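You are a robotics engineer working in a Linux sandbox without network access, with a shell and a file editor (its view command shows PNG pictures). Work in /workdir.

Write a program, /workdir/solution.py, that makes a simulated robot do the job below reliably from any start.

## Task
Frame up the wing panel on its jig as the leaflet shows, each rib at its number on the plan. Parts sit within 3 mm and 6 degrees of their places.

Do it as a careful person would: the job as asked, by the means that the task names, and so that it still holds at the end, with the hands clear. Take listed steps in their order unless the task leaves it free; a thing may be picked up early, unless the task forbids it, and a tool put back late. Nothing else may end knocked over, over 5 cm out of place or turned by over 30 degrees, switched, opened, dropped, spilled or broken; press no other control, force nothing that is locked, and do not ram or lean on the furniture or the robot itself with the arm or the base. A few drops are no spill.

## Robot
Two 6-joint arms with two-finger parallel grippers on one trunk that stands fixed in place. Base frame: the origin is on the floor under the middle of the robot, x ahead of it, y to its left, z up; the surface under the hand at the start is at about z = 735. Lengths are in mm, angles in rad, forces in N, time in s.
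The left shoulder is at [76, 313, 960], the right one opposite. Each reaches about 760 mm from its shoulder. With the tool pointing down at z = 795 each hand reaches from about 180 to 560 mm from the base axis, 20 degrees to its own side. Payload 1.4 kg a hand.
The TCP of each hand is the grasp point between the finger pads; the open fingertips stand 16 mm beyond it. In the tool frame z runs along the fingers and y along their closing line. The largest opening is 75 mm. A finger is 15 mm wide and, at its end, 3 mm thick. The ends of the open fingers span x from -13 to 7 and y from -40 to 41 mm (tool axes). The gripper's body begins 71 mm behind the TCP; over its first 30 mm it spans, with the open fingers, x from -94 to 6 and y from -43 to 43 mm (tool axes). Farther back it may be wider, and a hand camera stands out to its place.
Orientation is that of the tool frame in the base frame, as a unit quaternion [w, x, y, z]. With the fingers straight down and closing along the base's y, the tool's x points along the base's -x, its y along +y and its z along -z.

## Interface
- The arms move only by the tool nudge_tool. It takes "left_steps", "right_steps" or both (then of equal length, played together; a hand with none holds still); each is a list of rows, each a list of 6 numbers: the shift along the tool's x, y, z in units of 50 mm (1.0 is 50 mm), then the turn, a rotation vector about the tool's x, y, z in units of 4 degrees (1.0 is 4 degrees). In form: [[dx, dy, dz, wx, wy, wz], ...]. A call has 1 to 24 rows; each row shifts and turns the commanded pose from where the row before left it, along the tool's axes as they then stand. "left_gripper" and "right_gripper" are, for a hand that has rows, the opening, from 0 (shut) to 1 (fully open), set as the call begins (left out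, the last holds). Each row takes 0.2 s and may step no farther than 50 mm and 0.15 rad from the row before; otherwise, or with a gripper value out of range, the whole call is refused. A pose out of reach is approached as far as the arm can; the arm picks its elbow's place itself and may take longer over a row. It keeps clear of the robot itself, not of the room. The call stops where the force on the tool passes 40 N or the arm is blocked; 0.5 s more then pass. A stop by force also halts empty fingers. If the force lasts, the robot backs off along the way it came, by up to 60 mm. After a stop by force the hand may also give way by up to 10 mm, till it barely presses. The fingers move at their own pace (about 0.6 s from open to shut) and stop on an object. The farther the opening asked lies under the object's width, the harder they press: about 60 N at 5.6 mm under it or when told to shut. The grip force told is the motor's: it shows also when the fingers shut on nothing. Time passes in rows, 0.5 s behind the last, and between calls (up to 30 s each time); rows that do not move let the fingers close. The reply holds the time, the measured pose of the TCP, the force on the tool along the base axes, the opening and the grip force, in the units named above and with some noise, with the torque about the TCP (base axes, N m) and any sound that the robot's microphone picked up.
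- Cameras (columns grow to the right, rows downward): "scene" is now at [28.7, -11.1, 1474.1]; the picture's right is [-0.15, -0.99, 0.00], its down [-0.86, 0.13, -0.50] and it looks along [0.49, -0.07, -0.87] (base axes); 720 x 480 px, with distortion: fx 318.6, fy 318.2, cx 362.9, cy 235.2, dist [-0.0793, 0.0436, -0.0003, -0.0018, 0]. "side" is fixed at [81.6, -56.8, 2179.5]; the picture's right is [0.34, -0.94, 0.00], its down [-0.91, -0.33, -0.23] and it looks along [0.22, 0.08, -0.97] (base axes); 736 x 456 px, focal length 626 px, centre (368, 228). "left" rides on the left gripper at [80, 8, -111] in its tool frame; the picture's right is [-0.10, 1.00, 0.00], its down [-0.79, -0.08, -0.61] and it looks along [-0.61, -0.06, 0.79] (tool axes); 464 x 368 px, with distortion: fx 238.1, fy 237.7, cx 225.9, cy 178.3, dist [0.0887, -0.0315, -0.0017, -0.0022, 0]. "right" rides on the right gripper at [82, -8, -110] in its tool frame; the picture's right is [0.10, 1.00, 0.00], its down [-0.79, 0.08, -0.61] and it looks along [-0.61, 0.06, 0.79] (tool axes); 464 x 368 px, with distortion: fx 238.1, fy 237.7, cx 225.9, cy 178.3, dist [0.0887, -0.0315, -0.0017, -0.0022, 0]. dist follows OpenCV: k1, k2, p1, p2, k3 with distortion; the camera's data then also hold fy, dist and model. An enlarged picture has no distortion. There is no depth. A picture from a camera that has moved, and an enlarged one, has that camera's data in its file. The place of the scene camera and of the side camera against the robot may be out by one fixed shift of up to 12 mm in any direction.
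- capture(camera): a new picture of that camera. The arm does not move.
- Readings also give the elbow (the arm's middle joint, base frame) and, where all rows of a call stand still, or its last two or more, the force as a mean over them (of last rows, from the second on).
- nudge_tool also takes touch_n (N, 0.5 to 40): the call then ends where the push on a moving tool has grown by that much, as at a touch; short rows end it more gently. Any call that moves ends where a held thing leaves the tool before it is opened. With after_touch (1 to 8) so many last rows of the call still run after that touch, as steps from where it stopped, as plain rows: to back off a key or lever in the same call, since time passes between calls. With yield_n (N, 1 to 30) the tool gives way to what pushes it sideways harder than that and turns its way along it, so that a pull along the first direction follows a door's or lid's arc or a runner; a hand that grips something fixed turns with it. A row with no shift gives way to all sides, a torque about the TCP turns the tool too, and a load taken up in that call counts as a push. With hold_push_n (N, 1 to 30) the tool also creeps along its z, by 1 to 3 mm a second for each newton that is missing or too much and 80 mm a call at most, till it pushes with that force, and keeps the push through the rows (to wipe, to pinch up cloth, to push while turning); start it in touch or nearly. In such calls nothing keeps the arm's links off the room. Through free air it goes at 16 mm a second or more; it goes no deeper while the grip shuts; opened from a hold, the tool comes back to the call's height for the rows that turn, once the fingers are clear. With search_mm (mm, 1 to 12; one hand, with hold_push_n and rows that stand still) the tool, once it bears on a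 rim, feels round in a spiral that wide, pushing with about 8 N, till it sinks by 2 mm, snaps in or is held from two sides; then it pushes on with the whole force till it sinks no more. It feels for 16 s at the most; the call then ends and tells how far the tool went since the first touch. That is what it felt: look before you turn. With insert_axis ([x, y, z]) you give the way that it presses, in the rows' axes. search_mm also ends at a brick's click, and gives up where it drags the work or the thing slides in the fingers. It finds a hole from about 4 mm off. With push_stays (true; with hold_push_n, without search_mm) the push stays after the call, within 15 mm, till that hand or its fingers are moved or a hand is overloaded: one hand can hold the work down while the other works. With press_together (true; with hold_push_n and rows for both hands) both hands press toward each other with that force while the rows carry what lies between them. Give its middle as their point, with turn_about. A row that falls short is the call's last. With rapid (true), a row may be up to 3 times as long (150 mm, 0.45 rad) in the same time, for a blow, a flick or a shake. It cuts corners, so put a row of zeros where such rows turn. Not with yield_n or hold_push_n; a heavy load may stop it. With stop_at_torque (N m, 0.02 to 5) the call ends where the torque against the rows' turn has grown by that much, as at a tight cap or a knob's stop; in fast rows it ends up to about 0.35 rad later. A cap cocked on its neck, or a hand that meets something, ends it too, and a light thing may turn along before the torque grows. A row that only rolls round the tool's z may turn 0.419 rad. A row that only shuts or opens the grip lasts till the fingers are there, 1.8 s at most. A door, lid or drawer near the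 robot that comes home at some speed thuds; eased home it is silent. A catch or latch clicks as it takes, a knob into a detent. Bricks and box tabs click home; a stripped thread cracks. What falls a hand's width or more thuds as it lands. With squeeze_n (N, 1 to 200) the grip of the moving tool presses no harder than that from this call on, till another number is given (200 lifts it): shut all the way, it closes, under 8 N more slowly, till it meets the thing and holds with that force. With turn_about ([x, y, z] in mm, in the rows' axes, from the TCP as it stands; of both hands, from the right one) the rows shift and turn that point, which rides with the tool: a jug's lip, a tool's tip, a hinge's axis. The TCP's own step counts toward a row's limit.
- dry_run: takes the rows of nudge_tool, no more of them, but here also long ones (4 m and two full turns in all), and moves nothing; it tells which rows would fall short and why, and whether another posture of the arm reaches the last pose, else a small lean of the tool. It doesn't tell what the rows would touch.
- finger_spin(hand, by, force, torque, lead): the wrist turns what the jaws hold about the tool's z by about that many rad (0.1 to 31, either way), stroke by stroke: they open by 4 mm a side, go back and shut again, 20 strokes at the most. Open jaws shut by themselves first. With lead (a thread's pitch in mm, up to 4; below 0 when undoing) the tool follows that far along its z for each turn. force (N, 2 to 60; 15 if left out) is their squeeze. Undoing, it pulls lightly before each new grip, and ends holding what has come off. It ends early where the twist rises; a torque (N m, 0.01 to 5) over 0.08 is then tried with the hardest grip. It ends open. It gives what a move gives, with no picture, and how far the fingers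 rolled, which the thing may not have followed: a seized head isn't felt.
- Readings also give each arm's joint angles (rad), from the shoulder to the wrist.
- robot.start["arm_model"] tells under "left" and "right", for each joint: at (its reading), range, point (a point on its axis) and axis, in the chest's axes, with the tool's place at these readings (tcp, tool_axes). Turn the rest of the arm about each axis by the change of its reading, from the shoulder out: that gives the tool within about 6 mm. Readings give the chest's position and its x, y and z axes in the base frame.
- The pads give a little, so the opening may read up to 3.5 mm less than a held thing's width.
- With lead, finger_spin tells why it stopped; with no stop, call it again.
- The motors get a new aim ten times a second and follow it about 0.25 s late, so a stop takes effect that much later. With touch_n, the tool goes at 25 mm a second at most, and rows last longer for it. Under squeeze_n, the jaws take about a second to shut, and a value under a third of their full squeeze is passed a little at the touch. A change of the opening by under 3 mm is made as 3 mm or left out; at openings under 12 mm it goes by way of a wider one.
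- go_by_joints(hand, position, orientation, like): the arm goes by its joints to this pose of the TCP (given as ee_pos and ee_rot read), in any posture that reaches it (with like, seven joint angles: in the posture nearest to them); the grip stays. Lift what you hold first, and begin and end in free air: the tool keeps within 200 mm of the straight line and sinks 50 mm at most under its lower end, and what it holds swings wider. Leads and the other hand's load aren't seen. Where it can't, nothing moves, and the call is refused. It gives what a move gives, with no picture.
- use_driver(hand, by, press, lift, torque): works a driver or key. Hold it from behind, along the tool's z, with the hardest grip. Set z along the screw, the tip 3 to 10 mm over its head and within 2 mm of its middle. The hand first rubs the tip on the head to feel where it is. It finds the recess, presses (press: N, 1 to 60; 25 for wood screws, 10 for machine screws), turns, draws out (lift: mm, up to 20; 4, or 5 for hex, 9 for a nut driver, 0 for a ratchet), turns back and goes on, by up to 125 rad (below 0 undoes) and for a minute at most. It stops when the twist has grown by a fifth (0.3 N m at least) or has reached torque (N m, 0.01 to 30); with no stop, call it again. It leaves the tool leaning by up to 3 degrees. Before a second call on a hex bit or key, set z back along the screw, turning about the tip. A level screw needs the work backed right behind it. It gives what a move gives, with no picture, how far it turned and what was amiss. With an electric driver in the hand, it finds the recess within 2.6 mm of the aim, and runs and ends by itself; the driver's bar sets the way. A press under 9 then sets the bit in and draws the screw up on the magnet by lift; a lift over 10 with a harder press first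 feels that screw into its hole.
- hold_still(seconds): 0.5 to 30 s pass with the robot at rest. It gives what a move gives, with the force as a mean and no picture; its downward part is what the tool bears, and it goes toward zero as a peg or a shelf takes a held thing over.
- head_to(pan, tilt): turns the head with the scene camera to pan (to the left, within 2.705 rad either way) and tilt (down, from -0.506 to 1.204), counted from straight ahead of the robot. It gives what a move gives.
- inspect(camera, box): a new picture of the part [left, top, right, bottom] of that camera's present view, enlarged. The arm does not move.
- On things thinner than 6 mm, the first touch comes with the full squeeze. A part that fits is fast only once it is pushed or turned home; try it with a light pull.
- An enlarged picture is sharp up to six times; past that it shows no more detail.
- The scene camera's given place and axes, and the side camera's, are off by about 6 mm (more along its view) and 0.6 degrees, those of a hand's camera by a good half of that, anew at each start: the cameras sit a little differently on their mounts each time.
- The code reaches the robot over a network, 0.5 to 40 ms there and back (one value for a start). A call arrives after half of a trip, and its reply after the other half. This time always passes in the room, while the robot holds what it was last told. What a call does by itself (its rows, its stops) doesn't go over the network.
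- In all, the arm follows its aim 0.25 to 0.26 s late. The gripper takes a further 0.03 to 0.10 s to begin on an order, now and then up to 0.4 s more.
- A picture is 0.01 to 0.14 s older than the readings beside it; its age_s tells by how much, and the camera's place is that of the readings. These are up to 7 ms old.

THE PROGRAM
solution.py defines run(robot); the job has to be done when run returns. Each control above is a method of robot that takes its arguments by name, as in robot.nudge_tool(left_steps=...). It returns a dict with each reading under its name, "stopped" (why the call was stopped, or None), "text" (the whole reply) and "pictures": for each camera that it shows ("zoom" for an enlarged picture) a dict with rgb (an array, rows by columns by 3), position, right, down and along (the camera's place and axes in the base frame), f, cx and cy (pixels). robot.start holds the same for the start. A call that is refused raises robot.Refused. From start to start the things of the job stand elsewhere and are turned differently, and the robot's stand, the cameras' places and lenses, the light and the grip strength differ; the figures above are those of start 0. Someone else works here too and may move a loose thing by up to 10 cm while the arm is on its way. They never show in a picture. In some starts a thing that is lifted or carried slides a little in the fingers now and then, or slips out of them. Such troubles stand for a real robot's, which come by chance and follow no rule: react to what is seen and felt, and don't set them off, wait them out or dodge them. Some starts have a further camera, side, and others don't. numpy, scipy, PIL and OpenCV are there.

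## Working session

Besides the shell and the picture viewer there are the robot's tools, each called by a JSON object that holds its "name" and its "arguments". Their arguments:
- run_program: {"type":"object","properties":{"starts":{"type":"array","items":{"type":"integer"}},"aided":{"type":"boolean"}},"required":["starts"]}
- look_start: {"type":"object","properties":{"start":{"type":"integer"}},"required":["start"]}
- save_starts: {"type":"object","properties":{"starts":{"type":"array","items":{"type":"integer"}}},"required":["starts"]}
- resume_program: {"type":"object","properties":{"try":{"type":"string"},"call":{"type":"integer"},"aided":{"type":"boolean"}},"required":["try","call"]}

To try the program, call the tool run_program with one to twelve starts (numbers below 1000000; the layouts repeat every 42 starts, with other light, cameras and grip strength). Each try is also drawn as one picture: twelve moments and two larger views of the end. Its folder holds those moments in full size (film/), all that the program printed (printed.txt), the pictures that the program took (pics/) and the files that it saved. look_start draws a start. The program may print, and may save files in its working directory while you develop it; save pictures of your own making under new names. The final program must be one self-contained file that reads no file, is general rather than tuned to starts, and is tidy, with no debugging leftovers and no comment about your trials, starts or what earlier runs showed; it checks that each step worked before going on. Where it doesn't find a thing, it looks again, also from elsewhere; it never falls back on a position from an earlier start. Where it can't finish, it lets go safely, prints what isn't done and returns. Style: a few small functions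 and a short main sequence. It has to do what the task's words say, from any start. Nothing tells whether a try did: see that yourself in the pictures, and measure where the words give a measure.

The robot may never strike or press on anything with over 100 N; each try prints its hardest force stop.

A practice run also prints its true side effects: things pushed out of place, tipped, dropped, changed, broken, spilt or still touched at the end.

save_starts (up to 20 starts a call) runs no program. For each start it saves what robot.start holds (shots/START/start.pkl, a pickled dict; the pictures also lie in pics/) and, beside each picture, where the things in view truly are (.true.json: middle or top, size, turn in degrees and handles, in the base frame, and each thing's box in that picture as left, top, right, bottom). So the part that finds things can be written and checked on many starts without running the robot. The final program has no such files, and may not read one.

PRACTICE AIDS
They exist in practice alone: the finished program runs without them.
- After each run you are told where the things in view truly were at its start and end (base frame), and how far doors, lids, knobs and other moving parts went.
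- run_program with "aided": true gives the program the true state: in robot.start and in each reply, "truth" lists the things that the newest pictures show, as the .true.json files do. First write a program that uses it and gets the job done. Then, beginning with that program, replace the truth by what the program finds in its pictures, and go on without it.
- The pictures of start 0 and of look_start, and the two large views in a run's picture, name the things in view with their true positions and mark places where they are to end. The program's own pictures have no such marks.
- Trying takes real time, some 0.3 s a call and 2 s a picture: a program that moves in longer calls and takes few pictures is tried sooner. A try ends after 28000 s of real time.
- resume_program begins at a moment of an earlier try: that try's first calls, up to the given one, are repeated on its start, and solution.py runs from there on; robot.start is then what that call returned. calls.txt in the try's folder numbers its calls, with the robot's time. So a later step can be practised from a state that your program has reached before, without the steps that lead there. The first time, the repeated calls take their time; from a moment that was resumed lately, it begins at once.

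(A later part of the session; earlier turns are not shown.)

{"name": "run_program", "arguments": {"starts": [32,33,34,35,36,37,44,48,50,51,53,71], "aided": true}}

```text
start 32: the program ran to its end; ended at 1626 s after 776 calls; force stops 0; side effects: none; picture: runs/045_start32/film.png
truly, at the start (base frame, mm): wing jig middle [393.0, -70.0, 761.0], turned -90.0 degrees; leading edge strip middle [580.0, -64.0, 767.0], turned -93.0 degrees; trailing edge strip middle [534.0, -64.0, 762.0], turned -84.0 degrees; slotted spar web middle [259.0, -60.0, 756.0], turned -90.0 degrees; numbered rib middle [361.0, -415.0, 759.0], turned -180.0 degrees; numbered rib middle [361.0, 282.0, 759.0], turned 180.0 degrees; numbered rib middle [473.0, -412.0, 758.0], turned 180.0 degrees; numbered rib middle [473.0, 284.0, 758.0], turned 180.0 degrees; numbered rib middle [305.0, -410.0, 758.0], turned -180.0 degrees; numbered rib middle [305.0, 287.0, 757.0], turned -180.0 degrees; numbered rib middle [417.0, -407.0, 757.0], turned 180.0 degrees; numbered rib middle [417.0, 289.0, 756.0], turned 180.0 degrees; numbered rib middle [529.0, 290.0, 756.0], turned 180.0 degrees; top spar middle [227.0, -70.0, 762.0], turned -90.0 degrees; wing tip block middle [536.0, -384.0, 753.0], turned -4.0 degrees; green project board middle [405.0, -70.0, 747.0], turned -90.0 degrees
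truly, at the end (base frame, mm): wing jig middle [394.0, -70.0, 761.0], turned -90.0 degrees; leading edge strip middle [313.0, -64.0, 771.0], turned -90.0 degrees; trailing edge strip middle [454.0, -63.0, 766.0], turned -90.0 degrees; slotted spar web middle [375.0, -59.0, 765.0], turned -90.0 degrees; numbered rib middle [260.0, -108.0, 759.0], turned -180.0 degrees; numbered rib middle [361.0, 282.0, 759.0], turned 180.0 degrees; numbered rib middle [473.0, -412.0, 758.0], turned 180.0 degrees; numbered rib middle [473.0, 284.0, 758.0], turned 180.0 degrees; numbered rib middle [305.0, -410.0, 758.0], turned 180.0 degrees; numbered rib middle [305.0, 287.0, 757.0], turned 180.0 degrees; numbered rib middle [417.0, -407.0, 757.0], turned 180.0 degrees; numbered rib middle [417.0, 289.0, 756.0], turned 180.0 degrees; numbered rib middle [529.0, 290.0, 756.0], turned 180.0 degrees; top spar middle [227.0, -70.0, 762.0], turned -90.0 degrees; wing tip block middle [536.0, -384.0, 753.0], turned -4.0 degrees; carbon arm middle [149.0, 634.0, 952.0], turned 3.0 degrees
rib W1: the rib W1 has not gone in
rib W1: the rib W1 has not gone in
rib W1: the rib W1 has not gone in
rib W1: the rib W1 has not gone in
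rib W1: the rib W1 has not gone in
rib W1: the rib W1 has not gone in
the rib W1 is not in its place
Not done: rib W1, rib W2, rib W3, rib W4, rib W5, rib W6, rib W7, rib W8, rib W9, top spar, tip block

start 33: the program ran to its end; ended at 1268 s after 553 calls; force stops 0; side effects: none; picture: runs/045_start33/film.png
truly, at the start (base frame, mm): wing jig middle [443.0, -20.0, 761.0], turned -90.0 degrees; leading edge strip middle [630.0, -14.0, 767.0], turned -93.0 degrees; trailing edge strip middle [584.0, -14.0, 762.0], turned -84.0 degrees; slotted spar web middle [309.0, -10.0, 756.0], turned -90.0 degrees; numbered rib middle [411.0, -365.0, 759.0], turned -180.0 degrees; numbered rib middle [411.0, 332.0, 759.0], turned 180.0 degrees; numbered rib middle [523.0, -362.0, 758.0], turned 180.0 degrees; numbered rib middle [523.0, 334.0, 758.0], turned 180.0 degrees; numbered rib middle [355.0, -360.0, 758.0], turned -180.0 degrees; numbered rib middle [355.0, 337.0, 757.0], turned -180.0 degrees; numbered rib middle [467.0, -357.0, 757.0], turned 180.0 degrees; numbered rib middle [467.0, 339.0, 756.0], turned 180.0 degrees; numbered rib middle [579.0, 340.0, 756.0], turned 180.0 degrees; top spar middle [277.0, -20.0, 762.0], turned -90.0 degrees; wing tip block middle [586.0, -334.0, 753.0], turned -4.0 degrees; green project board middle [455.0, -20.0, 747.0], turned -90.0 degrees
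truly, at the end (base frame, mm): wing jig middle [443.0, -20.0, 761.0], turned -90.0 degrees; leading edge strip middle [362.0, -14.0, 771.0], turned -90.0 degrees; trailing edge strip middle [504.0, -14.0, 766.0], turned -90.0 degrees; slotted spar web middle [408.0, -10.0, 772.0], turned -90.0 degrees; numbered rib middle [435.0, 170.0, 775.0], turned -90.0 degrees; numbered rib middle [434.0, 125.0, 775.0], turned -90.0 degrees; numbered rib middle [432.0, 80.0, 774.0], turned -90.0 degrees; numbered rib middle [431.0, 35.0, 774.0], turned -90.0 degrees; numbered rib middle [430.0, -10.0, 774.0], turned -90.0 degrees; numbered rib middle [429.0, -55.0, 773.0], turned -90.0 degrees; numbered rib middle [428.0, -100.0, 773.0], turned -90.0 degrees; numbered rib middle [427.0, -145.0, 772.0], turned -90.0 degrees; numbered rib middle [425.0, -190.0, 772.0], turned -90.0 degrees; top spar middle [408.0, -8.0, 781.0], turned -90.0 degrees; wing tip block middle [425.0, -216.0, 769.0], turned -89.0 degrees; racing drone middle [408.0, 781.0, 963.0], turned -2.0 degrees
Not done: nothing

start 34: the program ran to its end; ended at 1245 s after 545 calls; force stops 0; side effects: none; picture: runs/045_start34/film.png
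truly, at the start (base frame, mm): wing jig middle [443.0, 30.0, 761.0], turned -90.0 degrees; leading edge strip middle [630.0, 36.0, 767.0], turned -93.0 degrees; trailing edge strip middle [584.0, 36.0, 762.0], turned -84.0 degrees; slotted spar web middle [309.0, 40.0, 756.0], turned -90.0 degrees; numbered rib middle [411.0, -315.0, 759.0], turned -180.0 degrees; numbered rib middle [411.0, 382.0, 759.0], turned 180.0 degrees; numbered rib middle [523.0, -312.0, 758.0], turned 180.0 degrees; numbered rib middle [523.0, 384.0, 758.0], turned 180.0 degrees; numbered rib middle [355.0, -310.0, 758.0], turned -180.0 degrees; numbered rib middle [355.0, 387.0, 757.0], turned -180.0 degrees; numbered rib middle [467.0, -307.0, 757.0], turned 180.0 degrees; numbered rib middle [467.0, 389.0, 756.0], turned 180.0 degrees; numbered rib middle [579.0, 390.0, 756.0], turned 180.0 degrees; top spar middle [277.0, 30.0, 762.0], turned -90.0 degrees; wing tip block middle [586.0, -284.0, 753.0], turned -4.0 degrees; green project board middle [455.0, 30.0, 747.0], turned -90.0 degrees
truly, at the end (base frame, mm): wing jig middle [443.0, 30.0, 761.0], turned -90.0 degrees; leading edge strip middle [362.0, 36.0, 771.0], turned -90.0 degrees; trailing edge strip middle [504.0, 35.0, 766.0], turned -90.0 degrees; slotted spar web middle [409.0, 40.0, 772.0], turned -90.0 degrees; numbered rib middle [436.0, 220.0, 775.0], turned -90.0 degrees; numbered rib middle [434.0, 175.0, 775.0], turned -90.0 degrees; numbered rib middle [433.0, 130.0, 774.0], turned -90.0 degrees; numbered rib middle [432.0, 85.0, 774.0], turned -90.0 degrees; numbered rib middle [430.0, 40.0, 774.0], turned -90.0 degrees; numbered rib middle [429.0, -5.0, 773.0], turned -90.0 degrees; numbered rib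 middle [428.0, -50.0, 773.0], turned -90.0 degrees; numbered rib middle [427.0, -95.0, 772.0], turned -90.0 degrees; numbered rib middle [425.0, -140.0, 772.0], turned -90.0 degrees; top spar middle [409.0, 41.0, 781.0], turned -90.0 degrees; wing tip block middle [425.0, -167.0, 769.0], turned -90.0 degrees
Not done: nothing

start 35: the program ran to its end; ended at 1416 s after 591 calls; force stops 0; side effects: none; picture: runs/045_start35/film.png
truly, at the start (base frame, mm): wing jig middle [493.0, 30.0, 761.0], turned -90.0 degrees; leading edge strip middle [680.0, 36.0, 767.0], turned -93.0 degrees; trailing edge strip middle [634.0, 36.0, 762.0], turned -84.0 degrees; slotted spar web middle [359.0, 40.0, 756.0], turned -90.0 degrees; numbered rib middle [461.0, -315.0, 759.0], turned -180.0 degrees; numbered rib middle [461.0, 382.0, 759.0], turned 180.0 degrees; numbered rib middle [573.0, -312.0, 758.0], turned 180.0 degrees; numbered rib middle [573.0, 384.0, 758.0], turned 180.0 degrees; numbered rib middle [405.0, -310.0, 758.0], turned -180.0 degrees; numbered rib middle [405.0, 387.0, 757.0], turned -180.0 degrees; numbered rib middle [517.0, -307.0, 757.0], turned 180.0 degrees; numbered rib middle [517.0, 389.0, 756.0], turned 180.0 degrees; numbered rib middle [629.0, 390.0, 756.0], turned 180.0 degrees; top spar middle [327.0, 30.0, 762.0], turned -90.0 degrees; wing tip block middle [636.0, -284.0, 753.0], turned -4.0 degrees; racing drone middle [458.0, 831.0, 963.0], turned -2.0 degrees
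truly, at the end (base frame, mm): wing jig middle [493.0, 30.0, 761.0], turned -90.0 degrees; leading edge strip middle [412.0, 36.0, 771.0], turned -90.0 degrees; trailing edge strip middle [554.0, 36.0, 766.0], turned -90.0 degrees; slotted spar web middle [458.0, 40.0, 772.0], turned -90.0 degrees; numbered rib middle [485.0, 220.0, 775.0], turned -90.0 degrees; numbered rib middle [484.0, 175.0, 775.0], turned -90.0 degrees; numbered rib middle [482.0, 130.0, 774.0], turned -90.0 degrees; numbered rib middle [481.0, 85.0, 774.0], turned -90.0 degrees; numbered rib middle [480.0, 40.0, 774.0], turned -90.0 degrees; numbered rib middle [478.0, -5.0, 773.0], turned -90.0 degrees; numbered rib middle [477.0, -50.0, 773.0], turned -90.0 degrees; numbered rib middle [476.0, -95.0, 772.0], turned -90.0 degrees; numbered rib middle [474.0, -140.0, 772.0], turned -90.0 degrees; top spar middle [458.0, 42.0, 781.0], turned -90.0 degrees; wing tip block middle [474.0, -167.0, 769.0], turned -91.0 degrees; racing drone middle [458.0, 831.0, 963.0], turned -2.0 degrees
Not done: nothing

start 36: the program ran to its end; ended at 1609 s after 656 calls; force stops 0; side effects: none; picture: runs/045_start36/film.png
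truly, at the start (base frame, mm): wing jig middle [493.0, -20.0, 761.0], turned -90.0 degrees; leading edge strip middle [680.0, -14.0, 767.0], turned -93.0 degrees; trailing edge strip middle [634.0, -14.0, 762.0], turned -84.0 degrees; slotted spar web middle [359.0, -10.0, 756.0], turned -90.0 degrees; numbered rib middle [461.0, -365.0, 759.0], turned -180.0 degrees; numbered rib middle [461.0, 332.0, 759.0], turned 180.0 degrees; numbered rib middle [573.0, -362.0, 758.0], turned 180.0 degrees; numbered rib middle [573.0, 334.0, 758.0], turned 180.0 degrees; numbered rib middle [405.0, -360.0, 758.0], turned -180.0 degrees; numbered rib middle [405.0, 337.0, 757.0], turned -180.0 degrees; numbered rib middle [517.0, -357.0, 757.0], turned 180.0 degrees; numbered rib middle [517.0, 339.0, 756.0], turned 180.0 degrees; numbered rib middle [629.0, 340.0, 756.0], turned 180.0 degrees; top spar middle [327.0, -20.0, 762.0], turned -90.0 degrees; wing tip block middle [636.0, -334.0, 753.0], turned -4.0 degrees; green project board middle [505.0, -20.0, 747.0], turned -90.0 degrees
truly, at the end (base frame, mm): wing jig middle [493.0, -20.0, 761.0], turned -90.0 degrees; leading edge strip middle [412.0, -14.0, 771.0], turned -90.0 degrees; trailing edge strip middle [554.0, -14.0, 766.0], turned -90.0 degrees; slotted spar web middle [458.0, -10.0, 772.0], turned -90.0 degrees; numbered rib middle [485.0, 170.0, 775.0], turned -90.0 degrees; numbered rib middle [483.0, 125.0, 775.0], turned -90.0 degrees; numbered rib middle [482.0, 80.0, 774.0], turned -90.0 degrees; numbered rib middle [481.0, 35.0, 774.0], turned -90.0 degrees; numbered rib middle [480.0, -10.0, 774.0], turned -90.0 degrees; numbered rib middle [478.0, -55.0, 773.0], turned -90.0 degrees; numbered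 rib middle [477.0, -100.0, 773.0], turned -90.0 degrees; numbered rib middle [476.0, -145.0, 772.0], turned -90.0 degrees; numbered rib middle [474.0, -190.0, 772.0], turned -90.0 degrees; top spar middle [458.0, -8.0, 781.0], turned -90.0 degrees; wing tip block middle [475.0, -216.0, 769.0], turned -89.0 degrees; carbon arm middle [249.0, 684.0, 952.0], turned 3.0 degrees
Not done: nothing

start 37: the program ran to its end; ended at 1098 s after 483 calls; force stops 0; side effects: none; picture: runs/045_start37/film.png
truly, at the start (base frame, mm): wing jig middle [393.0, 80.0, 761.0], turned -90.0 degrees; leading edge strip middle [580.0, 86.0, 767.0], turned -93.0 degrees; trailing edge strip middle [534.0, 86.0, 762.0], turned -84.0 degrees; slotted spar web middle [259.0, 90.0, 756.0], turned -90.0 degrees; numbered rib middle [361.0, -265.0, 759.0], turned -180.0 degrees; numbered rib middle [361.0, 432.0, 759.0], turned 180.0 degrees; numbered rib middle [473.0, -262.0, 758.0], turned 180.0 degrees; numbered rib middle [473.0, 434.0, 758.0], turned 180.0 degrees; numbered rib middle [305.0, -260.0, 758.0], turned -180.0 degrees; numbered rib middle [305.0, 437.0, 757.0], turned -180.0 degrees; numbered rib middle [417.0, -257.0, 757.0], turned 180.0 degrees; numbered rib middle [417.0, 439.0, 756.0], turned 180.0 degrees; numbered rib middle [529.0, 440.0, 756.0], turned 180.0 degrees; top spar middle [227.0, 80.0, 762.0], turned -90.0 degrees; wing tip block middle [536.0, -234.0, 753.0], turned -4.0 degrees; green project board middle [405.0, 80.0, 747.0], turned -90.0 degrees
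truly, at the end (base frame, mm): wing jig middle [393.0, 80.0, 761.0], turned -90.0 degrees; leading edge strip middle [312.0, 85.0, 771.0], turned -90.0 degrees; trailing edge strip middle [454.0, 86.0, 766.0], turned -90.0 degrees; slotted spar web middle [359.0, 90.0, 772.0], turned -90.0 degrees; numbered rib middle [386.0, 270.0, 775.0], turned -90.0 degrees; numbered rib middle [384.0, 225.0, 775.0], turned -90.0 degrees; numbered rib middle [383.0, 180.0, 774.0], turned -90.0 degrees; numbered rib middle [382.0, 135.0, 774.0], turned -90.0 degrees; numbered rib middle [380.0, 90.0, 774.0], turned -90.0 degrees; numbered rib middle [379.0, 45.0, 773.0], turned -90.0 degrees; numbered rib middle [378.0, 0.0, 773.0], turned -90.0 degrees; numbered rib middle [377.0, -45.0, 772.0], turned -90.0 degrees; numbered rib middle [375.0, -91.0, 772.0], turned -90.0 degrees; top spar middle [359.0, 91.0, 781.0], turned -90.0 degrees; wing tip block middle [375.0, -116.0, 769.0], turned -90.0 degrees; carbon arm middle [149.0, 784.0, 952.0], turned 3.0 degrees
Not done: nothing

start 44: the program ran to its end; ended at 1331 s after 573 calls; force stops 0; side effects: none; picture: runs/045_start44/film.png
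truly, at the start (base frame, mm): wing jig middle [443.0, -120.0, 761.0], turned -90.0 degrees; leading edge strip middle [630.0, -114.0, 767.0], turned -93.0 degrees; trailing edge strip middle [584.0, -114.0, 762.0], turned -84.0 degrees; slotted spar web middle [309.0, -110.0, 756.0], turned -90.0 degrees; numbered rib middle [411.0, -465.0, 759.0], turned -180.0 degrees; numbered rib middle [411.0, 232.0, 759.0], turned 180.0 degrees; numbered rib middle [523.0, -462.0, 758.0], turned 180.0 degrees; numbered rib middle [523.0, 234.0, 758.0], turned 180.0 degrees; numbered rib middle [355.0, -460.0, 758.0], turned -180.0 degrees; numbered rib middle [355.0, 237.0, 757.0], turned -180.0 degrees; numbered rib middle [467.0, -457.0, 757.0], turned 180.0 degrees; numbered rib middle [467.0, 239.0, 756.0], turned 180.0 degrees; numbered rib middle [579.0, 240.0, 756.0], turned 180.0 degrees; top spar middle [277.0, -120.0, 762.0], turned -90.0 degrees; wing tip block middle [586.0, -434.0, 753.0], turned -4.0 degrees; green project board middle [455.0, -120.0, 747.0], turned -90.0 degrees
truly, at the end (base frame, mm): wing jig middle [443.0, -120.0, 761.0], turned -90.0 degrees; leading edge strip middle [363.0, -114.0, 771.0], turned -90.0 degrees; trailing edge strip middle [504.0, -114.0, 766.0], turned -90.0 degrees; slotted spar web middle [408.0, -110.0, 772.0], turned -90.0 degrees; numbered rib middle [435.0, 70.0, 775.0], turned -90.0 degrees; numbered rib middle [434.0, 25.0, 775.0], turned -90.0 degrees; numbered rib middle [433.0, -20.0, 774.0], turned -90.0 degrees; numbered rib middle [431.0, -65.0, 774.0], turned -90.0 degrees; numbered rib middle [430.0, -110.0, 774.0], turned -90.0 degrees; numbered rib middle [429.0, -155.0, 773.0], turned -90.0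 degrees; numbered rib middle [427.0, -200.0, 773.0], turned -90.0 degrees; numbered rib middle [426.0, -245.0, 772.0], turned -90.0 degrees; numbered rib middle [425.0, -290.0, 772.0], turned -90.0 degrees; top spar middle [408.0, -108.0, 781.0], turned -90.0 degrees; wing tip block middle [424.0, -316.0, 769.0], turned -90.0 degrees; carbon arm middle [199.0, 584.0, 952.0], turned 3.0 degrees
Not done: nothing

start 48: the program ran to its end; ended at 1156 s after 497 calls; force stops 0; side effects: none; picture: runs/045_start48/film.png
truly, at the start (base frame, mm): wing jig middle [393.0, -120.0, 761.0], turned -90.0 degrees; leading edge strip middle [580.0, -114.0, 767.0], turned -93.0 degrees; trailing edge strip middle [534.0, -114.0, 762.0], turned -84.0 degrees; slotted spar web middle [259.0, -110.0, 756.0], turned -90.0 degrees; numbered rib middle [361.0, -465.0, 759.0], turned -180.0 degrees; numbered rib middle [361.0, 232.0, 759.0], turned 180.0 degrees; numbered rib middle [473.0, -462.0, 758.0], turned 180.0 degrees; numbered rib middle [473.0, 234.0, 758.0], turned 180.0 degrees; numbered rib middle [305.0, -460.0, 758.0], turned -180.0 degrees; numbered rib middle [305.0, 237.0, 757.0], turned -180.0 degrees; numbered rib middle [417.0, -457.0, 757.0], turned 180.0 degrees; numbered rib middle [417.0, 239.0, 756.0], turned 180.0 degrees; numbered rib middle [529.0, 240.0, 756.0], turned 180.0 degrees; top spar middle [227.0, -120.0, 762.0], turned -90.0 degrees; wing tip block middle [536.0, -434.0, 753.0], turned -4.0 degrees; green project board middle [405.0, -120.0, 747.0], turned -90.0 degrees
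truly, at the end (base frame, mm): wing jig middle [393.0, -120.0, 761.0], turned -90.0 degrees; leading edge strip middle [312.0, -114.0, 771.0], turned -90.0 degrees; trailing edge strip middle [453.0, -114.0, 766.0], turned -90.0 degrees; slotted spar web middle [358.0, -110.0, 772.0], turned -90.0 degrees; numbered rib middle [385.0, 71.0, 775.0], turned -90.0 degrees; numbered rib middle [384.0, 26.0, 775.0], turned -90.0 degrees; numbered rib middle [382.0, -20.0, 774.0], turned -90.0 degrees; numbered rib middle [381.0, -65.0, 774.0], turned -90.0 degrees; numbered rib middle [379.0, -110.0, 774.0], turned -90.0 degrees; numbered rib middle [378.0, -155.0, 773.0], turned -90.0 degrees; numbered rib middle [377.0, -200.0, 773.0], turned -90.0 degrees; numbered rib middle [375.0, -245.0, 772.0], turned -90.0 degrees; numbered rib middle [374.0, -290.0, 772.0], turned -90.0 degrees; top spar middle [358.0, -109.0, 781.0], turned -90.0 degrees; wing tip block middle [374.0, -316.0, 769.0], turned -90.0 degrees; carbon arm middle [149.0, 584.0, 952.0], turned 3.0 degrees
Not done: nothing

start 50: the program ran to its end; ended at 1342 s after 563 calls; force stops 0; side effects: none; picture: runs/045_start50/film.png
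truly, at the start (base frame, mm): wing jig middle [493.0, -70.0, 761.0], turned -90.0 degrees; leading edge strip middle [680.0, -64.0, 767.0], turned -93.0 degrees; trailing edge strip middle [634.0, -64.0, 762.0], turned -84.0 degrees; slotted spar web middle [359.0, -60.0, 756.0], turned -90.0 degrees; numbered rib middle [461.0, -415.0, 759.0], turned -180.0 degrees; numbered rib middle [461.0, 282.0, 759.0], turned 180.0 degrees; numbered rib middle [573.0, -412.0, 758.0], turned 180.0 degrees; numbered rib middle [573.0, 284.0, 758.0], turned 180.0 degrees; numbered rib middle [405.0, -410.0, 758.0], turned -180.0 degrees; numbered rib middle [405.0, 287.0, 757.0], turned -180.0 degrees; numbered rib middle [517.0, -407.0, 757.0], turned 180.0 degrees; numbered rib middle [517.0, 289.0, 756.0], turned 180.0 degrees; numbered rib middle [629.0, 290.0, 756.0], turned 180.0 degrees; top spar middle [327.0, -70.0, 762.0], turned -90.0 degrees; wing tip block middle [636.0, -384.0, 753.0], turned -4.0 degrees; green project board middle [505.0, -70.0, 747.0], turned -90.0 degrees
truly, at the end (base frame, mm): wing jig middle [493.0, -70.0, 761.0], turned -90.0 degrees; leading edge strip middle [412.0, -64.0, 771.0], turned -90.0 degrees; trailing edge strip middle [554.0, -65.0, 766.0], turned -90.0 degrees; slotted spar web middle [458.0, -60.0, 772.0], turned -90.0 degrees; numbered rib middle [485.0, 120.0, 775.0], turned -90.0 degrees; numbered rib middle [484.0, 75.0, 775.0], turned -90.0 degrees; numbered rib middle [483.0, 30.0, 774.0], turned -90.0 degrees; numbered rib middle [482.0, -15.0, 774.0], turned -90.0 degrees; numbered rib middle [480.0, -60.0, 774.0], turned -91.0 degrees; numbered rib middle [479.0, -105.0, 773.0], turned -90.0 degrees; numbered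 rib middle [477.0, -150.0, 773.0], turned -90.0 degrees; numbered rib middle [476.0, -195.0, 772.0], turned -90.0 degrees; numbered rib middle [475.0, -240.0, 772.0], turned -90.0 degrees; top spar middle [459.0, -57.0, 781.0], turned -90.0 degrees; wing tip block middle [475.0, -266.0, 769.0], turned -90.0 degrees; racing drone middle [458.0, 731.0, 963.0], turned -2.0 degrees
Not done: nothing

start 51: the program ran to its end; ended at 1346 s after 565 calls; force stops 0; side effects: none; picture: runs/045_start51/film.png
truly, at the start (base frame, mm): wing jig middle [443.0, -70.0, 761.0], turned -90.0 degrees; leading edge strip middle [630.0, -64.0, 767.0], turned -93.0 degrees; trailing edge strip middle [584.0, -64.0, 762.0], turned -84.0 degrees; slotted spar web middle [309.0, -60.0, 756.0], turned -90.0 degrees; numbered rib middle [411.0, -415.0, 759.0], turned -180.0 degrees; numbered rib middle [411.0, 282.0, 759.0], turned 180.0 degrees; numbered rib middle [523.0, -412.0, 758.0], turned 180.0 degrees; numbered rib middle [523.0, 284.0, 758.0], turned 180.0 degrees; numbered rib middle [355.0, -410.0, 758.0], turned -180.0 degrees; numbered rib middle [355.0, 287.0, 757.0], turned -180.0 degrees; numbered rib middle [467.0, -407.0, 757.0], turned 180.0 degrees; numbered rib middle [467.0, 289.0, 756.0], turned 180.0 degrees; numbered rib middle [579.0, 290.0, 756.0], turned 180.0 degrees; top spar middle [277.0, -70.0, 762.0], turned -90.0 degrees; wing tip block middle [586.0, -384.0, 753.0], turned -4.0 degrees; green project board middle [455.0, -70.0, 747.0], turned -90.0 degrees
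truly, at the end (base frame, mm): wing jig middle [443.0, -70.0, 761.0], turned -90.0 degrees; leading edge strip middle [362.0, -64.0, 771.0], turned -90.0 degrees; trailing edge strip middle [504.0, -64.0, 766.0], turned -90.0 degrees; slotted spar web middle [408.0, -60.0, 772.0], turned -90.0 degrees; numbered rib middle [435.0, 121.0, 775.0], turned -90.0 degrees; numbered rib middle [434.0, 75.0, 775.0], turned -90.0 degrees; numbered rib middle [432.0, 30.0, 774.0], turned -90.0 degrees; numbered rib middle [431.0, -15.0, 774.0], turned -90.0 degrees; numbered rib middle [429.0, -60.0, 774.0], turned -90.0 degrees; numbered rib middle [428.0, -105.0, 773.0], turned -90.0 degrees; numbered rib middle [427.0, -150.0, 773.0], turned -90.0 degrees; numbered rib middle [426.0, -195.0, 772.0], turned -90.0 degrees; numbered rib middle [424.0, -240.0, 772.0], turned -90.0 degrees; top spar middle [408.0, -58.0, 781.0], turned -90.0 degrees; wing tip block middle [425.0, -267.0, 769.0], turned -90.0 degrees; carbon arm middle [199.0, 634.0, 952.0], turned 3.0 degrees
Not done: nothing

start 53: the program ran to its end; ended at 1430 s after 603 calls; force stops 0; side effects: none; picture: runs/045_start53/film.png
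truly, at the start (base frame, mm): wing jig middle [493.0, 30.0, 761.0], turned -90.0 degrees; leading edge strip middle [680.0, 36.0, 767.0], turned -93.0 degrees; trailing edge strip middle [634.0, 36.0, 762.0], turned -84.0 degrees; slotted spar web middle [359.0, 40.0, 756.0], turned -90.0 degrees; numbered rib middle [461.0, -315.0, 759.0], turned -180.0 degrees; numbered rib middle [461.0, 382.0, 759.0], turned 180.0 degrees; numbered rib middle [573.0, -312.0, 758.0], turned 180.0 degrees; numbered rib middle [573.0, 384.0, 758.0], turned 180.0 degrees; numbered rib middle [405.0, -310.0, 758.0], turned -180.0 degrees; numbered rib middle [405.0, 387.0, 757.0], turned -180.0 degrees; numbered rib middle [517.0, -307.0, 757.0], turned 180.0 degrees; numbered rib middle [517.0, 389.0, 756.0], turned 180.0 degrees; numbered rib middle [629.0, 390.0, 756.0], turned 180.0 degrees; top spar middle [327.0, 30.0, 762.0], turned -90.0 degrees; wing tip block middle [636.0, -284.0, 753.0], turned -4.0 degrees
truly, at the end (base frame, mm): wing jig middle [493.0, 30.0, 761.0], turned -90.0 degrees; leading edge strip middle [412.0, 36.0, 771.0], turned -90.0 degrees; trailing edge strip middle [554.0, 36.0, 766.0], turned -90.0 degrees; slotted spar web middle [458.0, 40.0, 772.0], turned -90.0 degrees; numbered rib middle [485.0, 220.0, 775.0], turned -90.0 degrees; numbered rib middle [484.0, 175.0, 775.0], turned -90.0 degrees; numbered rib middle [483.0, 130.0, 774.0], turned -90.0 degrees; numbered rib middle [481.0, 85.0, 774.0], turned -90.0 degrees; numbered rib middle [480.0, 40.0, 774.0], turned -90.0 degrees; numbered rib middle [479.0, -5.0, 773.0], turned -90.0 degrees; numbered rib middle [478.0, -50.0, 773.0], turned -90.0 degrees; numbered rib middle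 [477.0, -95.0, 772.0], turned -90.0 degrees; numbered rib middle [475.0, -140.0, 772.0], turned -90.0 degrees; top spar middle [458.0, 42.0, 781.0], turned -90.0 degrees; wing tip block middle [475.0, -166.0, 769.0], turned -90.0 degrees
Not done: nothing

start 71: the program ran to its end; ended at 1627 s after 686 calls; force stops 0; side effects: none; picture: runs/045_start71/film.png
truly, at the start (base frame, mm): wing jig middle [493.0, 30.0, 761.0], turned -90.0 degrees; leading edge strip middle [680.0, 36.0, 767.0], turned -93.0 degrees; trailing edge strip middle [634.0, 36.0, 762.0], turned -84.0 degrees; slotted spar web middle [359.0, 40.0, 756.0], turned -90.0 degrees; numbered rib middle [461.0, -315.0, 759.0], turned -180.0 degrees; numbered rib middle [461.0, 382.0, 759.0], turned 180.0 degrees; numbered rib middle [573.0, -312.0, 758.0], turned 180.0 degrees; numbered rib middle [573.0, 384.0, 758.0], turned 180.0 degrees; numbered rib middle [405.0, -310.0, 758.0], turned -180.0 degrees; numbered rib middle [405.0, 387.0, 757.0], turned -180.0 degrees; numbered rib middle [517.0, -307.0, 757.0], turned 180.0 degrees; numbered rib middle [517.0, 389.0, 756.0], turned 180.0 degrees; numbered rib middle [629.0, 390.0, 756.0], turned 180.0 degrees; top spar middle [327.0, 30.0, 762.0], turned -90.0 degrees; wing tip block middle [636.0, -284.0, 753.0], turned -4.0 degrees; carbon arm middle [249.0, 734.0, 952.0], turned 3.0 degrees
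truly, at the end (base frame, mm): wing jig middle [493.0, 30.0, 761.0], turned -90.0 degrees; leading edge strip middle [412.0, 36.0, 771.0], turned -90.0 degrees; trailing edge strip middle [554.0, 35.0, 766.0], turned -90.0 degrees; slotted spar web middle [458.0, 40.0, 772.0], turned -90.0 degrees; numbered rib middle [486.0, 220.0, 775.0], turned -90.0 degrees; numbered rib middle [484.0, 175.0, 775.0], turned -90.0 degrees; numbered rib middle [483.0, 130.0, 774.0], turned -90.0 degrees; numbered rib middle [481.0, 85.0, 774.0], turned -90.0 degrees; numbered rib middle [480.0, 40.0, 774.0], turned -90.0 degrees; numbered rib middle [478.0, -5.0, 773.0], turned -90.0 degrees; numbered rib middle [477.0, -50.0, 773.0], turned -90.0 degrees; numbered rib middle [476.0, -95.0, 772.0], turned -90.0 degrees; numbered rib middle [474.0, -140.0, 772.0], turned -90.0 degrees; top spar middle [458.0, 41.0, 781.0], turned -90.0 degrees; wing tip block middle [475.0, -166.0, 769.0], turned -90.0 degrees; racing drone middle [458.0, 831.0, 963.0], turned -2.0 degrees
Not done: nothing
```

```bash
cd /workdir; sed -n '/== checkpoint spar web/,$p' runs/045_start32/log.txt | cut -c1-180 | head -64
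```

```text
== checkpoint spar web calls 145 robot time 318.3 real 500 cpu 43
plan spar web 0.00 right [-14.1    0.    20.07   7.85  -0.   179.84] [-34.5    9.9    0.     0.     0.   -90.01] 
      settle 1 0.95 [-0.05 -0.4  -0.88 -0.39  0.11  0.12] 
   register 0.82 855 [ 0.26 -2.44  1.72  0.79 -0.09  0.06] [f54]
  locate 0.89 229 [ 0.34 -0.07 -0.12 -0.19 -0.01 -0.01] doubt [0.25 0.06 0.27 0.18 0.1  0.05] [f55]
      settle 1 0.98 [ 0.97  0.19  0.6   0.36 -0.34 -0.02] 
      settle 1 1.08 [-0.27  0.61  0.96  0.16  0.1  -0.01] 
  closed 3.10 50.20 [ 0.95  0.42 -0.47 -0.11 -0.01 -0.07] 
      settle 1 1.16 [ 0.19  0.09  1.78  0.22 -0.08  0.25] 
   register 0.87 472 [ 0.31 -1.43  0.48  0.52  0.19  0.24] [f56]
   register 0.78 419 [-1.66 -1.56  0.59 -0.01 -0.04  0.06] [f57]
   register 0.75 1324 [-0.15  2.47  0.05 -0.   -0.04  0.17] [f58]
  sight spar web 0.81 366 moved [-0.24  0.01 -0.39  0.04 -0.01  0.28] doubt [0.06 0.03 0.15 0.19 0.06 0.01] [f59]
  at [-0.3  -1.52 26.24 -0.34  0.13  0.48] true [-36.   9.  35. -90.   1.]
      settle 2 0.26 [-0.05  0.15 -0.57 -0.05 -0.22  0.03] 
      lower [-0.54  0.2   4.14 -0.07 -0.18  0.02] [ 1.5 -1.   5.5] 
   register 0.86 316 [-0.76 -0.2   0.01  0.01 -0.04 -0.07] [f60]
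   register 0.74 726 [ 0.02  0.14 -0.16  0.02 -0.    0.09] [f61]
   register 0.78 540 [ 0.23 -1.76  1.04  0.08  0.11 -0.1 ] [f62]
  sight spar web 0.81 368 moved [-0.    0.09 -0.03  0.24  0.08 -0.05] doubt [0.06 0.03 0.12 0.19 0.05 0.01] [f63]
  at [ 0.56  0.12 -0.03  0.01 -0.49 -0.  ] true [-35.  10.   9. -90.   0.]
  down off 0.57 0.07 rest 0 
   register 0.85 319 [ 0.97  0.31  0.42  0.15  0.15 -0.07] [f64]
   register 0.78 529 [ 0.19 -0.08  0.07  0.01 -0.03 -0.01] [f65]
   register 0.75 774 [-0.34  2.28 -0.32 -0.03 -0.04  0.09] [f66]
  sight spar web 0.82 463 moved [ 0.09 -0.   -0.27  1.78 -0.03 -0.14] doubt [0.06 0.03 0.13 0.18 0.05 0.01] [f67]
  at [ 0.82  0.03 -0.29 -0.02 -2.27 -0.14] true [-35.  10.   9. -90.   0.]
PLACED spar web True 1.29 0.42 
== checkpoint rib W1 calls 173 robot time 373.5 real 581 cpu 48
plan rib W1 61.16 right [  8.6    0.    30.73   0.   -25.     0.  ] [-34.5 190.    0.    0.    0.    0. ] 
      settle 1 1.64 [-1.45  1.41 -0.68  0.22  0.31 -0.02] 
   register 0.87 777 [ 0.2   3.02 -2.43  0.8   0.49  0.66] [f68]
  locate 0.85 193 [-0.2   0.19  0.1   0.06 -0.    0.13] doubt [0.23 0.06 0.26 0.17 0.09 0.07] [f69]
      settle 1 1.57 [ 1.72 -1.14  0.53  0.01 -0.22 -0.04] 
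      settle 1 0.32 [-0.12  0.37 -0.1   0.1   0.25  0.05] 
  closed 2.90 50.10 [ 0.05 -0.31  0.25  0.1   0.23 -0.09] 
      settle 1 1.95 [ 1.1  -0.29  4.94  0.25 -0.12  0.25] 
   register 0.84 582 [-3.76 -4.9   1.71  0.58 -0.34 -1.04] [f70]
   register 0.67 1040 [-1.09  0.47  1.34 -0.23  0.3   0.24] [f71]
  sight rib W1 0.73 213 moved [-0.12  1.16  0.04  0.96 -0.59  1.46] doubt [0.05 0.1  0.05 0.22 0.07 0.12] [f72]
  at [ 0.01 -4.63 32.    0.08 -0.21  1.86] true [ -9. 185.  43. -89.   1.]
      settle 3 0.67 [-0.41 -0.16 -1.23 -0.14  0.08  0.11] 
      lower [-0.29  1.12 11.09  0.13 -0.2   0.02] [0.9 0.1 7.1] 
   register 0.79 423 [-0.2   0.55  0.56 -0.16  0.15  0.15] [f73]
   register 0.72 1093 [ 0.04 -0.06  0.32 -0.04 -0.07 -0.03] [f74]
  sight rib W1 0.78 157 moved [ 0.99 -0.18 -2.59  0.73  0.75 -0.35] doubt [0.1  0.08 0.07 0.2  0.1  0.11] [f75]
  at [ 1.65  1.59  5.12  1.07  0.41 -0.26] true [ -7. 190.  16. -91.   1.]
  down off 1.80 5.50 rest 0 
  RETRY the rib W1 has not gone in 
        TRUTH slotted spar web [358. -64. 774. -90.   1.] change [ 0. -5.  2.  0.  1.]
        TRUTH slotted spar web [358. -66. 774. -90.   1.] change [ 0. -2.  0.  0.  0.]
      settle 1 2.24 [-1.72 -0.7  -1.74 -0.5   0.19 -0.09] 
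   register 0.74 440 [ 0.19 -0.76 -0.48  0.11 -0.2  -0.14] [f76]
   register 0.68 1082 [ 0.09 -0.09 -0.29 -0.    0.01  0.06] [f77]
  sight rib W1 0.72 214 moved [-1.09 -0.96  2.21 -1.76 -0.31 -0.84] doubt [0.06 0.08 0.05 0.2  0.08 0.1 ] [f78]
  at [-3.77 -2.68 25.04 -2.49 -0.04 -1.05] true [-12. 188.  37. -91.   2.]
      settle 2 0.46 [ 0.17  0.33  0.64  0.09 -0.03 -0.01] 
        TRUTH slotted spar web [358. -65. 777. -90.   2.] change [0. 1. 3. 0. 1.]
      lower [-0.17  0.61 12.29  0.08 -0.32 -0.08] [-0.2  0.7  7.9] 
   register 0.73 354 [-0.07  0.7   0.81 -0.11  0.11  0.09] [f79]
   register 0.68 1028 [-1.63 -0.76  1.7  -0.11  0.1   0.16] [f80]
  sight rib W1 0.75 152 moved [-0.32  0.75 -0.12  1.65  0.06  0.72] doubt [0.09 0.1  0.08 0.3  0.11 0.11] [f81]
  at [ 0.86  2.03  8.59  1.86 -0.36  0.7 ] true [ -7. 191.  21. -90.   0.]
  down off 3.27 9.32 rest 0 
```

```bash
cd /workdir; for s in 33 34 35 36 37 44 48 50 51 53 71; do echo "== $s"; awk '/== checkpoint/{p=$3" "$4} /RETRY|PRINT|STOPPED|SOUND|TRUTH|WIDE/{if(p)print p": "$0}' runs/045_start$s/log.txt | tr -s ' ' | cut -c1-140 | grep -v "Not done"; grep PLACED runs/045_start$s/log.txt | awk '{printf "%s/%s ",$(NF-1),$NF}'; echo; done
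```

```text
== 33
rib W3: RETRY the rib W3 has not gone in 
rib W3: TRUTH slotted spar web [408. -10. 772. -90. 4.] change [-1. 0. 0. 0. 3.]
rib W3: TRUTH slotted spar web [408. -10. 772. -90. 0.] change [ 0. 0. 0. 0. -4.]
rib W3: RETRY the rib W3 has not gone in 
rib W3: TRUTH slotted spar web [407. -10. 772. -90. 5.] change [-1. 0. 0. 0. 5.]
rib W3: TRUTH slotted spar web [408. -10. 772. -90. 0.] change [ 1. 0. 0. 0. -5.]
tip block: TRUTH top spar [409. -8. 783. -90. 3.] change [0. 1. 2. 0. 2.]
tip block: RETRY the tip block has not gone in 
tip block: TRUTH top spar [409. -8. 781. -90. 1.] change [ 0. 0. -2. 0. -2.]
tip block: TRUTH top spar [408. -8. 783. -90. 5.] change [-1. 0. 2. 0. 4.]
tip block: RETRY the tip block has not gone in 
tip block: TRUTH top spar [408. -8. 781. -90. 1.] change [ 0. 0. -3. 0. -4.]
0.42/0.90 0.21/0.57 0.53/0.54 0.84/0.44 0.25/0.63 0.49/0.45 0.72/0.39 0.59/0.51 0.09/0.56 0.33/0.46 0.80/0.39 0.76/0.29 1.21/0.82 0.67/0.63 
== 34
trailing edge: RETRY the trailing edge has not gone in 
tip block: TRUTH top spar [409. 41. 784. -90. 3.] change [0. 0. 3. 0. 2.]
tip block: RETRY the tip block has not gone in 
tip block: TRUTH top spar [409. 41. 781. -90. 1.] change [ 0. 0. -3. 0. -2.]
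tip block: TRUTH top spar [409. 41. 784. -90. 5.] change [0. 0. 3. 0. 4.]
tip block: RETRY the tip block has not gone in 
tip block: TRUTH top spar [409. 41. 781. -90. 1.] change [ 0. 0. -3. 0. -4.]
0.44/1.28 0.30/0.70 0.61/0.68 0.98/0.23 0.07/0.33 0.30/0.96 0.11/0.44 0.33/0.47 0.54/0.30 0.64/0.21 0.80/0.17 0.89/0.28 1.33/1.18 0.73/0.28 
== 35
rib W5: RETRY the rib W5 has not gone in 
rib W5: TRUTH slotted spar web [458. 40. 772. -90. 2.] change [0. 0. 0. 0. 2.]
rib W5: TRUTH slotted spar web [458. 40. 772. -90. 0.] change [ 0. 0. 0. 0. -2.]
top spar: TRUTH rib8 [477. -95. 772. -90. 0.] change [2. 0. 0. 0. 0.]
top spar: TRUTH rib9 [ 476. -140. 772. -90. 2.] change [2. 0. 0. 0. 2.]
tip block: TRUTH top spar [458. 42. 784. -90. 5.] change [-1. 0. 3. 0. 4.]
tip block: TRUTH top spar [458. 42. 784. -90. 12.] change [0. 0. 0. 0. 7.]
tip block: RETRY the tip block has not gone in 
tip block: TRUTH rib8 [475. -95. 772. -90. 0.] change [-2. 0. 0. 0. 0.]
tip block: TRUTH rib9 [ 474. -140. 772. -90. 0.] change [-2. 0. 1. 0. -1.]
tip block: TRUTH top spar [458. 42. 781. -90. 1.] change [ 0. 0. -3. 0. -11.]
0.36/0.34 0.94/0.45 0.69/0.71 0.24/0.41 0.29/0.47 0.43/0.69 1.26/0.34 1.67/0.20 0.10/0.39 0.52/0.27 0.22/0.25 0.13/0.30 1.23/1.69 0.69/0.24 
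== 36
spar web: RETRY the spar web has not gone in 
spar web: RETRY the spar web has not gone in 
rib W6: TRUTH leading edge strip [413. -14. 771. -90. 3.] change [0. 0. 0. 0. 3.]
rib W6: TRUTH leading edge strip [413. -14. 771. -90. 0.] change [ 0. 0. 0. 0. -3.]
tip block: RETRY the tip block has not gone in 
0.58/1.39 0.80/0.85 0.25/0.66 0.20/0.83 0.32/0.26 1.13/0.35 0.60/0.45 0.36/0.43 0.32/0.36 0.56/0.41 0.10/0.29 0.57/0.24 1.14/1.56 0.83/0.51 
== 37
spar web: RETRY the spar web has not gone in 
0.83/0.36 1.16/0.92 0.74/0.72 0.48/0.47 0.93/0.18 0.96/0.30 0.96/0.20 0.30/0.30 0.22/0.37 0.38/0.21 0.34/0.06 0.67/0.09 1.14/0.27 0.56/0.17 
== 44
spar web: RETRY the spar web has not gone in 
rib W6: TRUTH slotted spar web [ 408. -110. 772. -90. 3.] change [0. 0. 0. 0. 3.]
rib W6: RETRY the rib W6 has not gone in 
rib W6: TRUTH slotted spar web [ 408. -110. 772. -90. 0.] change [ 0. 0. 0. 0. -3.]
rib W7: RETRY the rib W7 has not gone in 
top spar: TRUTH rib9 [ 425. -290. 772. -90. 2.] change [1. 0. 0. 0. 2.]
tip block: WIDE 0.46 0.84 [ -4.68 -1.5 -1.45 -0.09 -0.39 -17.52] 
0.47/1.93 0.76/1.75 0.60/0.55 0.81/0.47 0.39/0.27 0.53/0.54 0.76/0.56 0.56/0.67 0.39/0.41 0.68/0.36 0.48/0.36 0.25/0.26 2.16/1.43 0.39/0.55 
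== 48
rib W1: TRUTH slotted spar web [ 358. -110. 772. -90. 5.] change [0. 0. 0. 0. 5.]
rib W1: TRUTH slotted spar web [ 358. -110. 772. -90. 0.] change [ 0. 0. 0. 0. -5.]
0.70/0.43 0.49/1.72 0.75/0.53 0.92/0.70 0.47/1.10 0.20/0.91 0.37/0.49 0.30/0.72 0.31/0.55 0.09/0.58 0.27/0.48 0.60/0.45 1.33/0.82 0.40/0.53 
== 50
rib W2: TRUTH leading edge strip [412. -64. 772. -90. 2.] change [0. 0. 1. 0. 2.]
rib W2: TRUTH slotted spar web [457. -60. 772. -90. 5.] change [-1. 0. 0. 0. 5.]
rib W2: RETRY the rib W2 has not gone in 
rib W2: TRUTH slotted spar web [458. -60. 772. -90. 0.] change [ 1. 0. 0. 0. -5.]
tip block: WIDE 0.46 0.73 [-7.36 15.23 11.81 -0.53 2.52 -4.87] 
0.65/0.90 0.59/1.38 0.63/0.41 1.05/0.70 0.63/0.42 0.51/0.57 0.80/0.20 1.17/0.41 0.26/0.38 0.78/0.38 0.80/0.21 0.39/0.32 1.94/0.36 0.14/0.19 
== 51
rib W6: RETRY the rib W6 has not gone in 
rib W6: TRUTH leading edge strip [363. -64. 772. -90. 4.] change [0. 0. 1. 0. 4.]
rib W6: TRUTH slotted spar web [409. -60. 772. -90. 3.] change [1. 0. 0. 0. 3.]
rib W6: TRUTH leading edge strip [362. -64. 771. -90. 0.] change [-1. 0. -1. 0. -4.]
rib W6: TRUTH slotted spar web [408. -60. 772. -90. 0.] change [-1. 0. 0. 0. -3.]
rib W6: TRUTH leading edge strip [363. -64. 772. -90. 3.] change [0. 0. 1. 0. 2.]
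rib W6: TRUTH leading edge strip [363. -64. 771. -90. 0.] change [ 0. 0. -1. 0. -3.]
top spar: TRUTH rib9 [ 425. -240. 772. -90. 3.] change [0. 0. 0. 0. 3.]
top spar: TRUTH rib9 [ 425. -240. 772. -89. 0.] change [ 0. 0. 0. 1. -3.]
tip block: WIDE 0.46 0.87 [ -4.86 -2. -0.72 -0.46 -0.15 -17.66] 
0.20/1.08 0.67/0.67 0.63/0.57 0.49/0.65 0.45/0.52 0.56/0.41 0.51/0.40 0.37/0.50 0.51/0.24 0.21/0.35 0.25/0.24 0.84/0.28 0.95/1.46 0.51/0.33 
== 53
rib W6: TRUTH leading edge strip [413. 36. 771. -90. 3.] change [1. 0. 0. 0. 3.]
rib W6: TRUTH rib1 [484. 220. 775. -90. 2.] change [0. 0. 0. 0. 2.]
rib W6: TRUTH leading edge strip [412. 36. 771. -90. 0.] change [-1. 0. 0. 0. -3.]
rib W6: TRUTH rib1 [485. 220. 775. -90. 0.] change [ 0. 0. 0. 0. -2.]
tip block: TRUTH top spar [459. 41. 782. -90. 3.] change [0. 0. 1. 0. 2.]
tip block: RETRY the tip block has not gone in 
tip block: TRUTH top spar [459. 41. 781. -90. 1.] change [ 0. 0. -1. 0. -2.]
tip block: TRUTH top spar [459. 41. 782. -90. 3.] change [0. 0. 1. 0. 2.]
tip block: RETRY the tip block has not gone in 
tip block: TRUTH top spar [459. 42. 781. -90. 1.] change [ 0. 1. -2. 0. -2.]
0.82/0.65 0.41/0.96 0.66/0.76 0.84/0.43 0.68/0.29 0.49/0.64 0.74/0.38 0.30/0.42 0.95/0.18 0.20/0.24 0.13/0.16 0.32/0.23 1.05/0.35 0.58/0.41 
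== 71
trailing edge: RETRY the trailing edge has not gone in 
spar web: RETRY the spar web has not gone in 
spar web: RETRY the spar web has not gone in 
spar web: RETRY the spar web has not gone in 
rib W2: RETRY the rib W2 has not gone in 
tip block: TRUTH top spar [459. 41. 784. -90. 5.] change [0. 0. 3. 0. 4.]
tip block: TRUTH top spar [458. 42. 784. -90. 12.] change [-1. 1. 0. 0. 7.]
tip block: RETRY the tip block has not gone in 
tip block: TRUTH rib8 [475. -95. 772. -90. 0.] change [-2. 0. 0. 0. 0.]
tip block: TRUTH top spar [458. 41. 781. -90. 1.] change [ 0. -1. -3. 0. -11.]
0.54/0.31 0.89/0.60 0.41/0.66 0.82/0.30 0.65/0.16 0.53/0.37 0.75/0.44 0.67/0.41 0.53/0.63 0.53/0.31 0.78/0.39 1.02/0.56 1.32/0.74 0.46/0.31 
```

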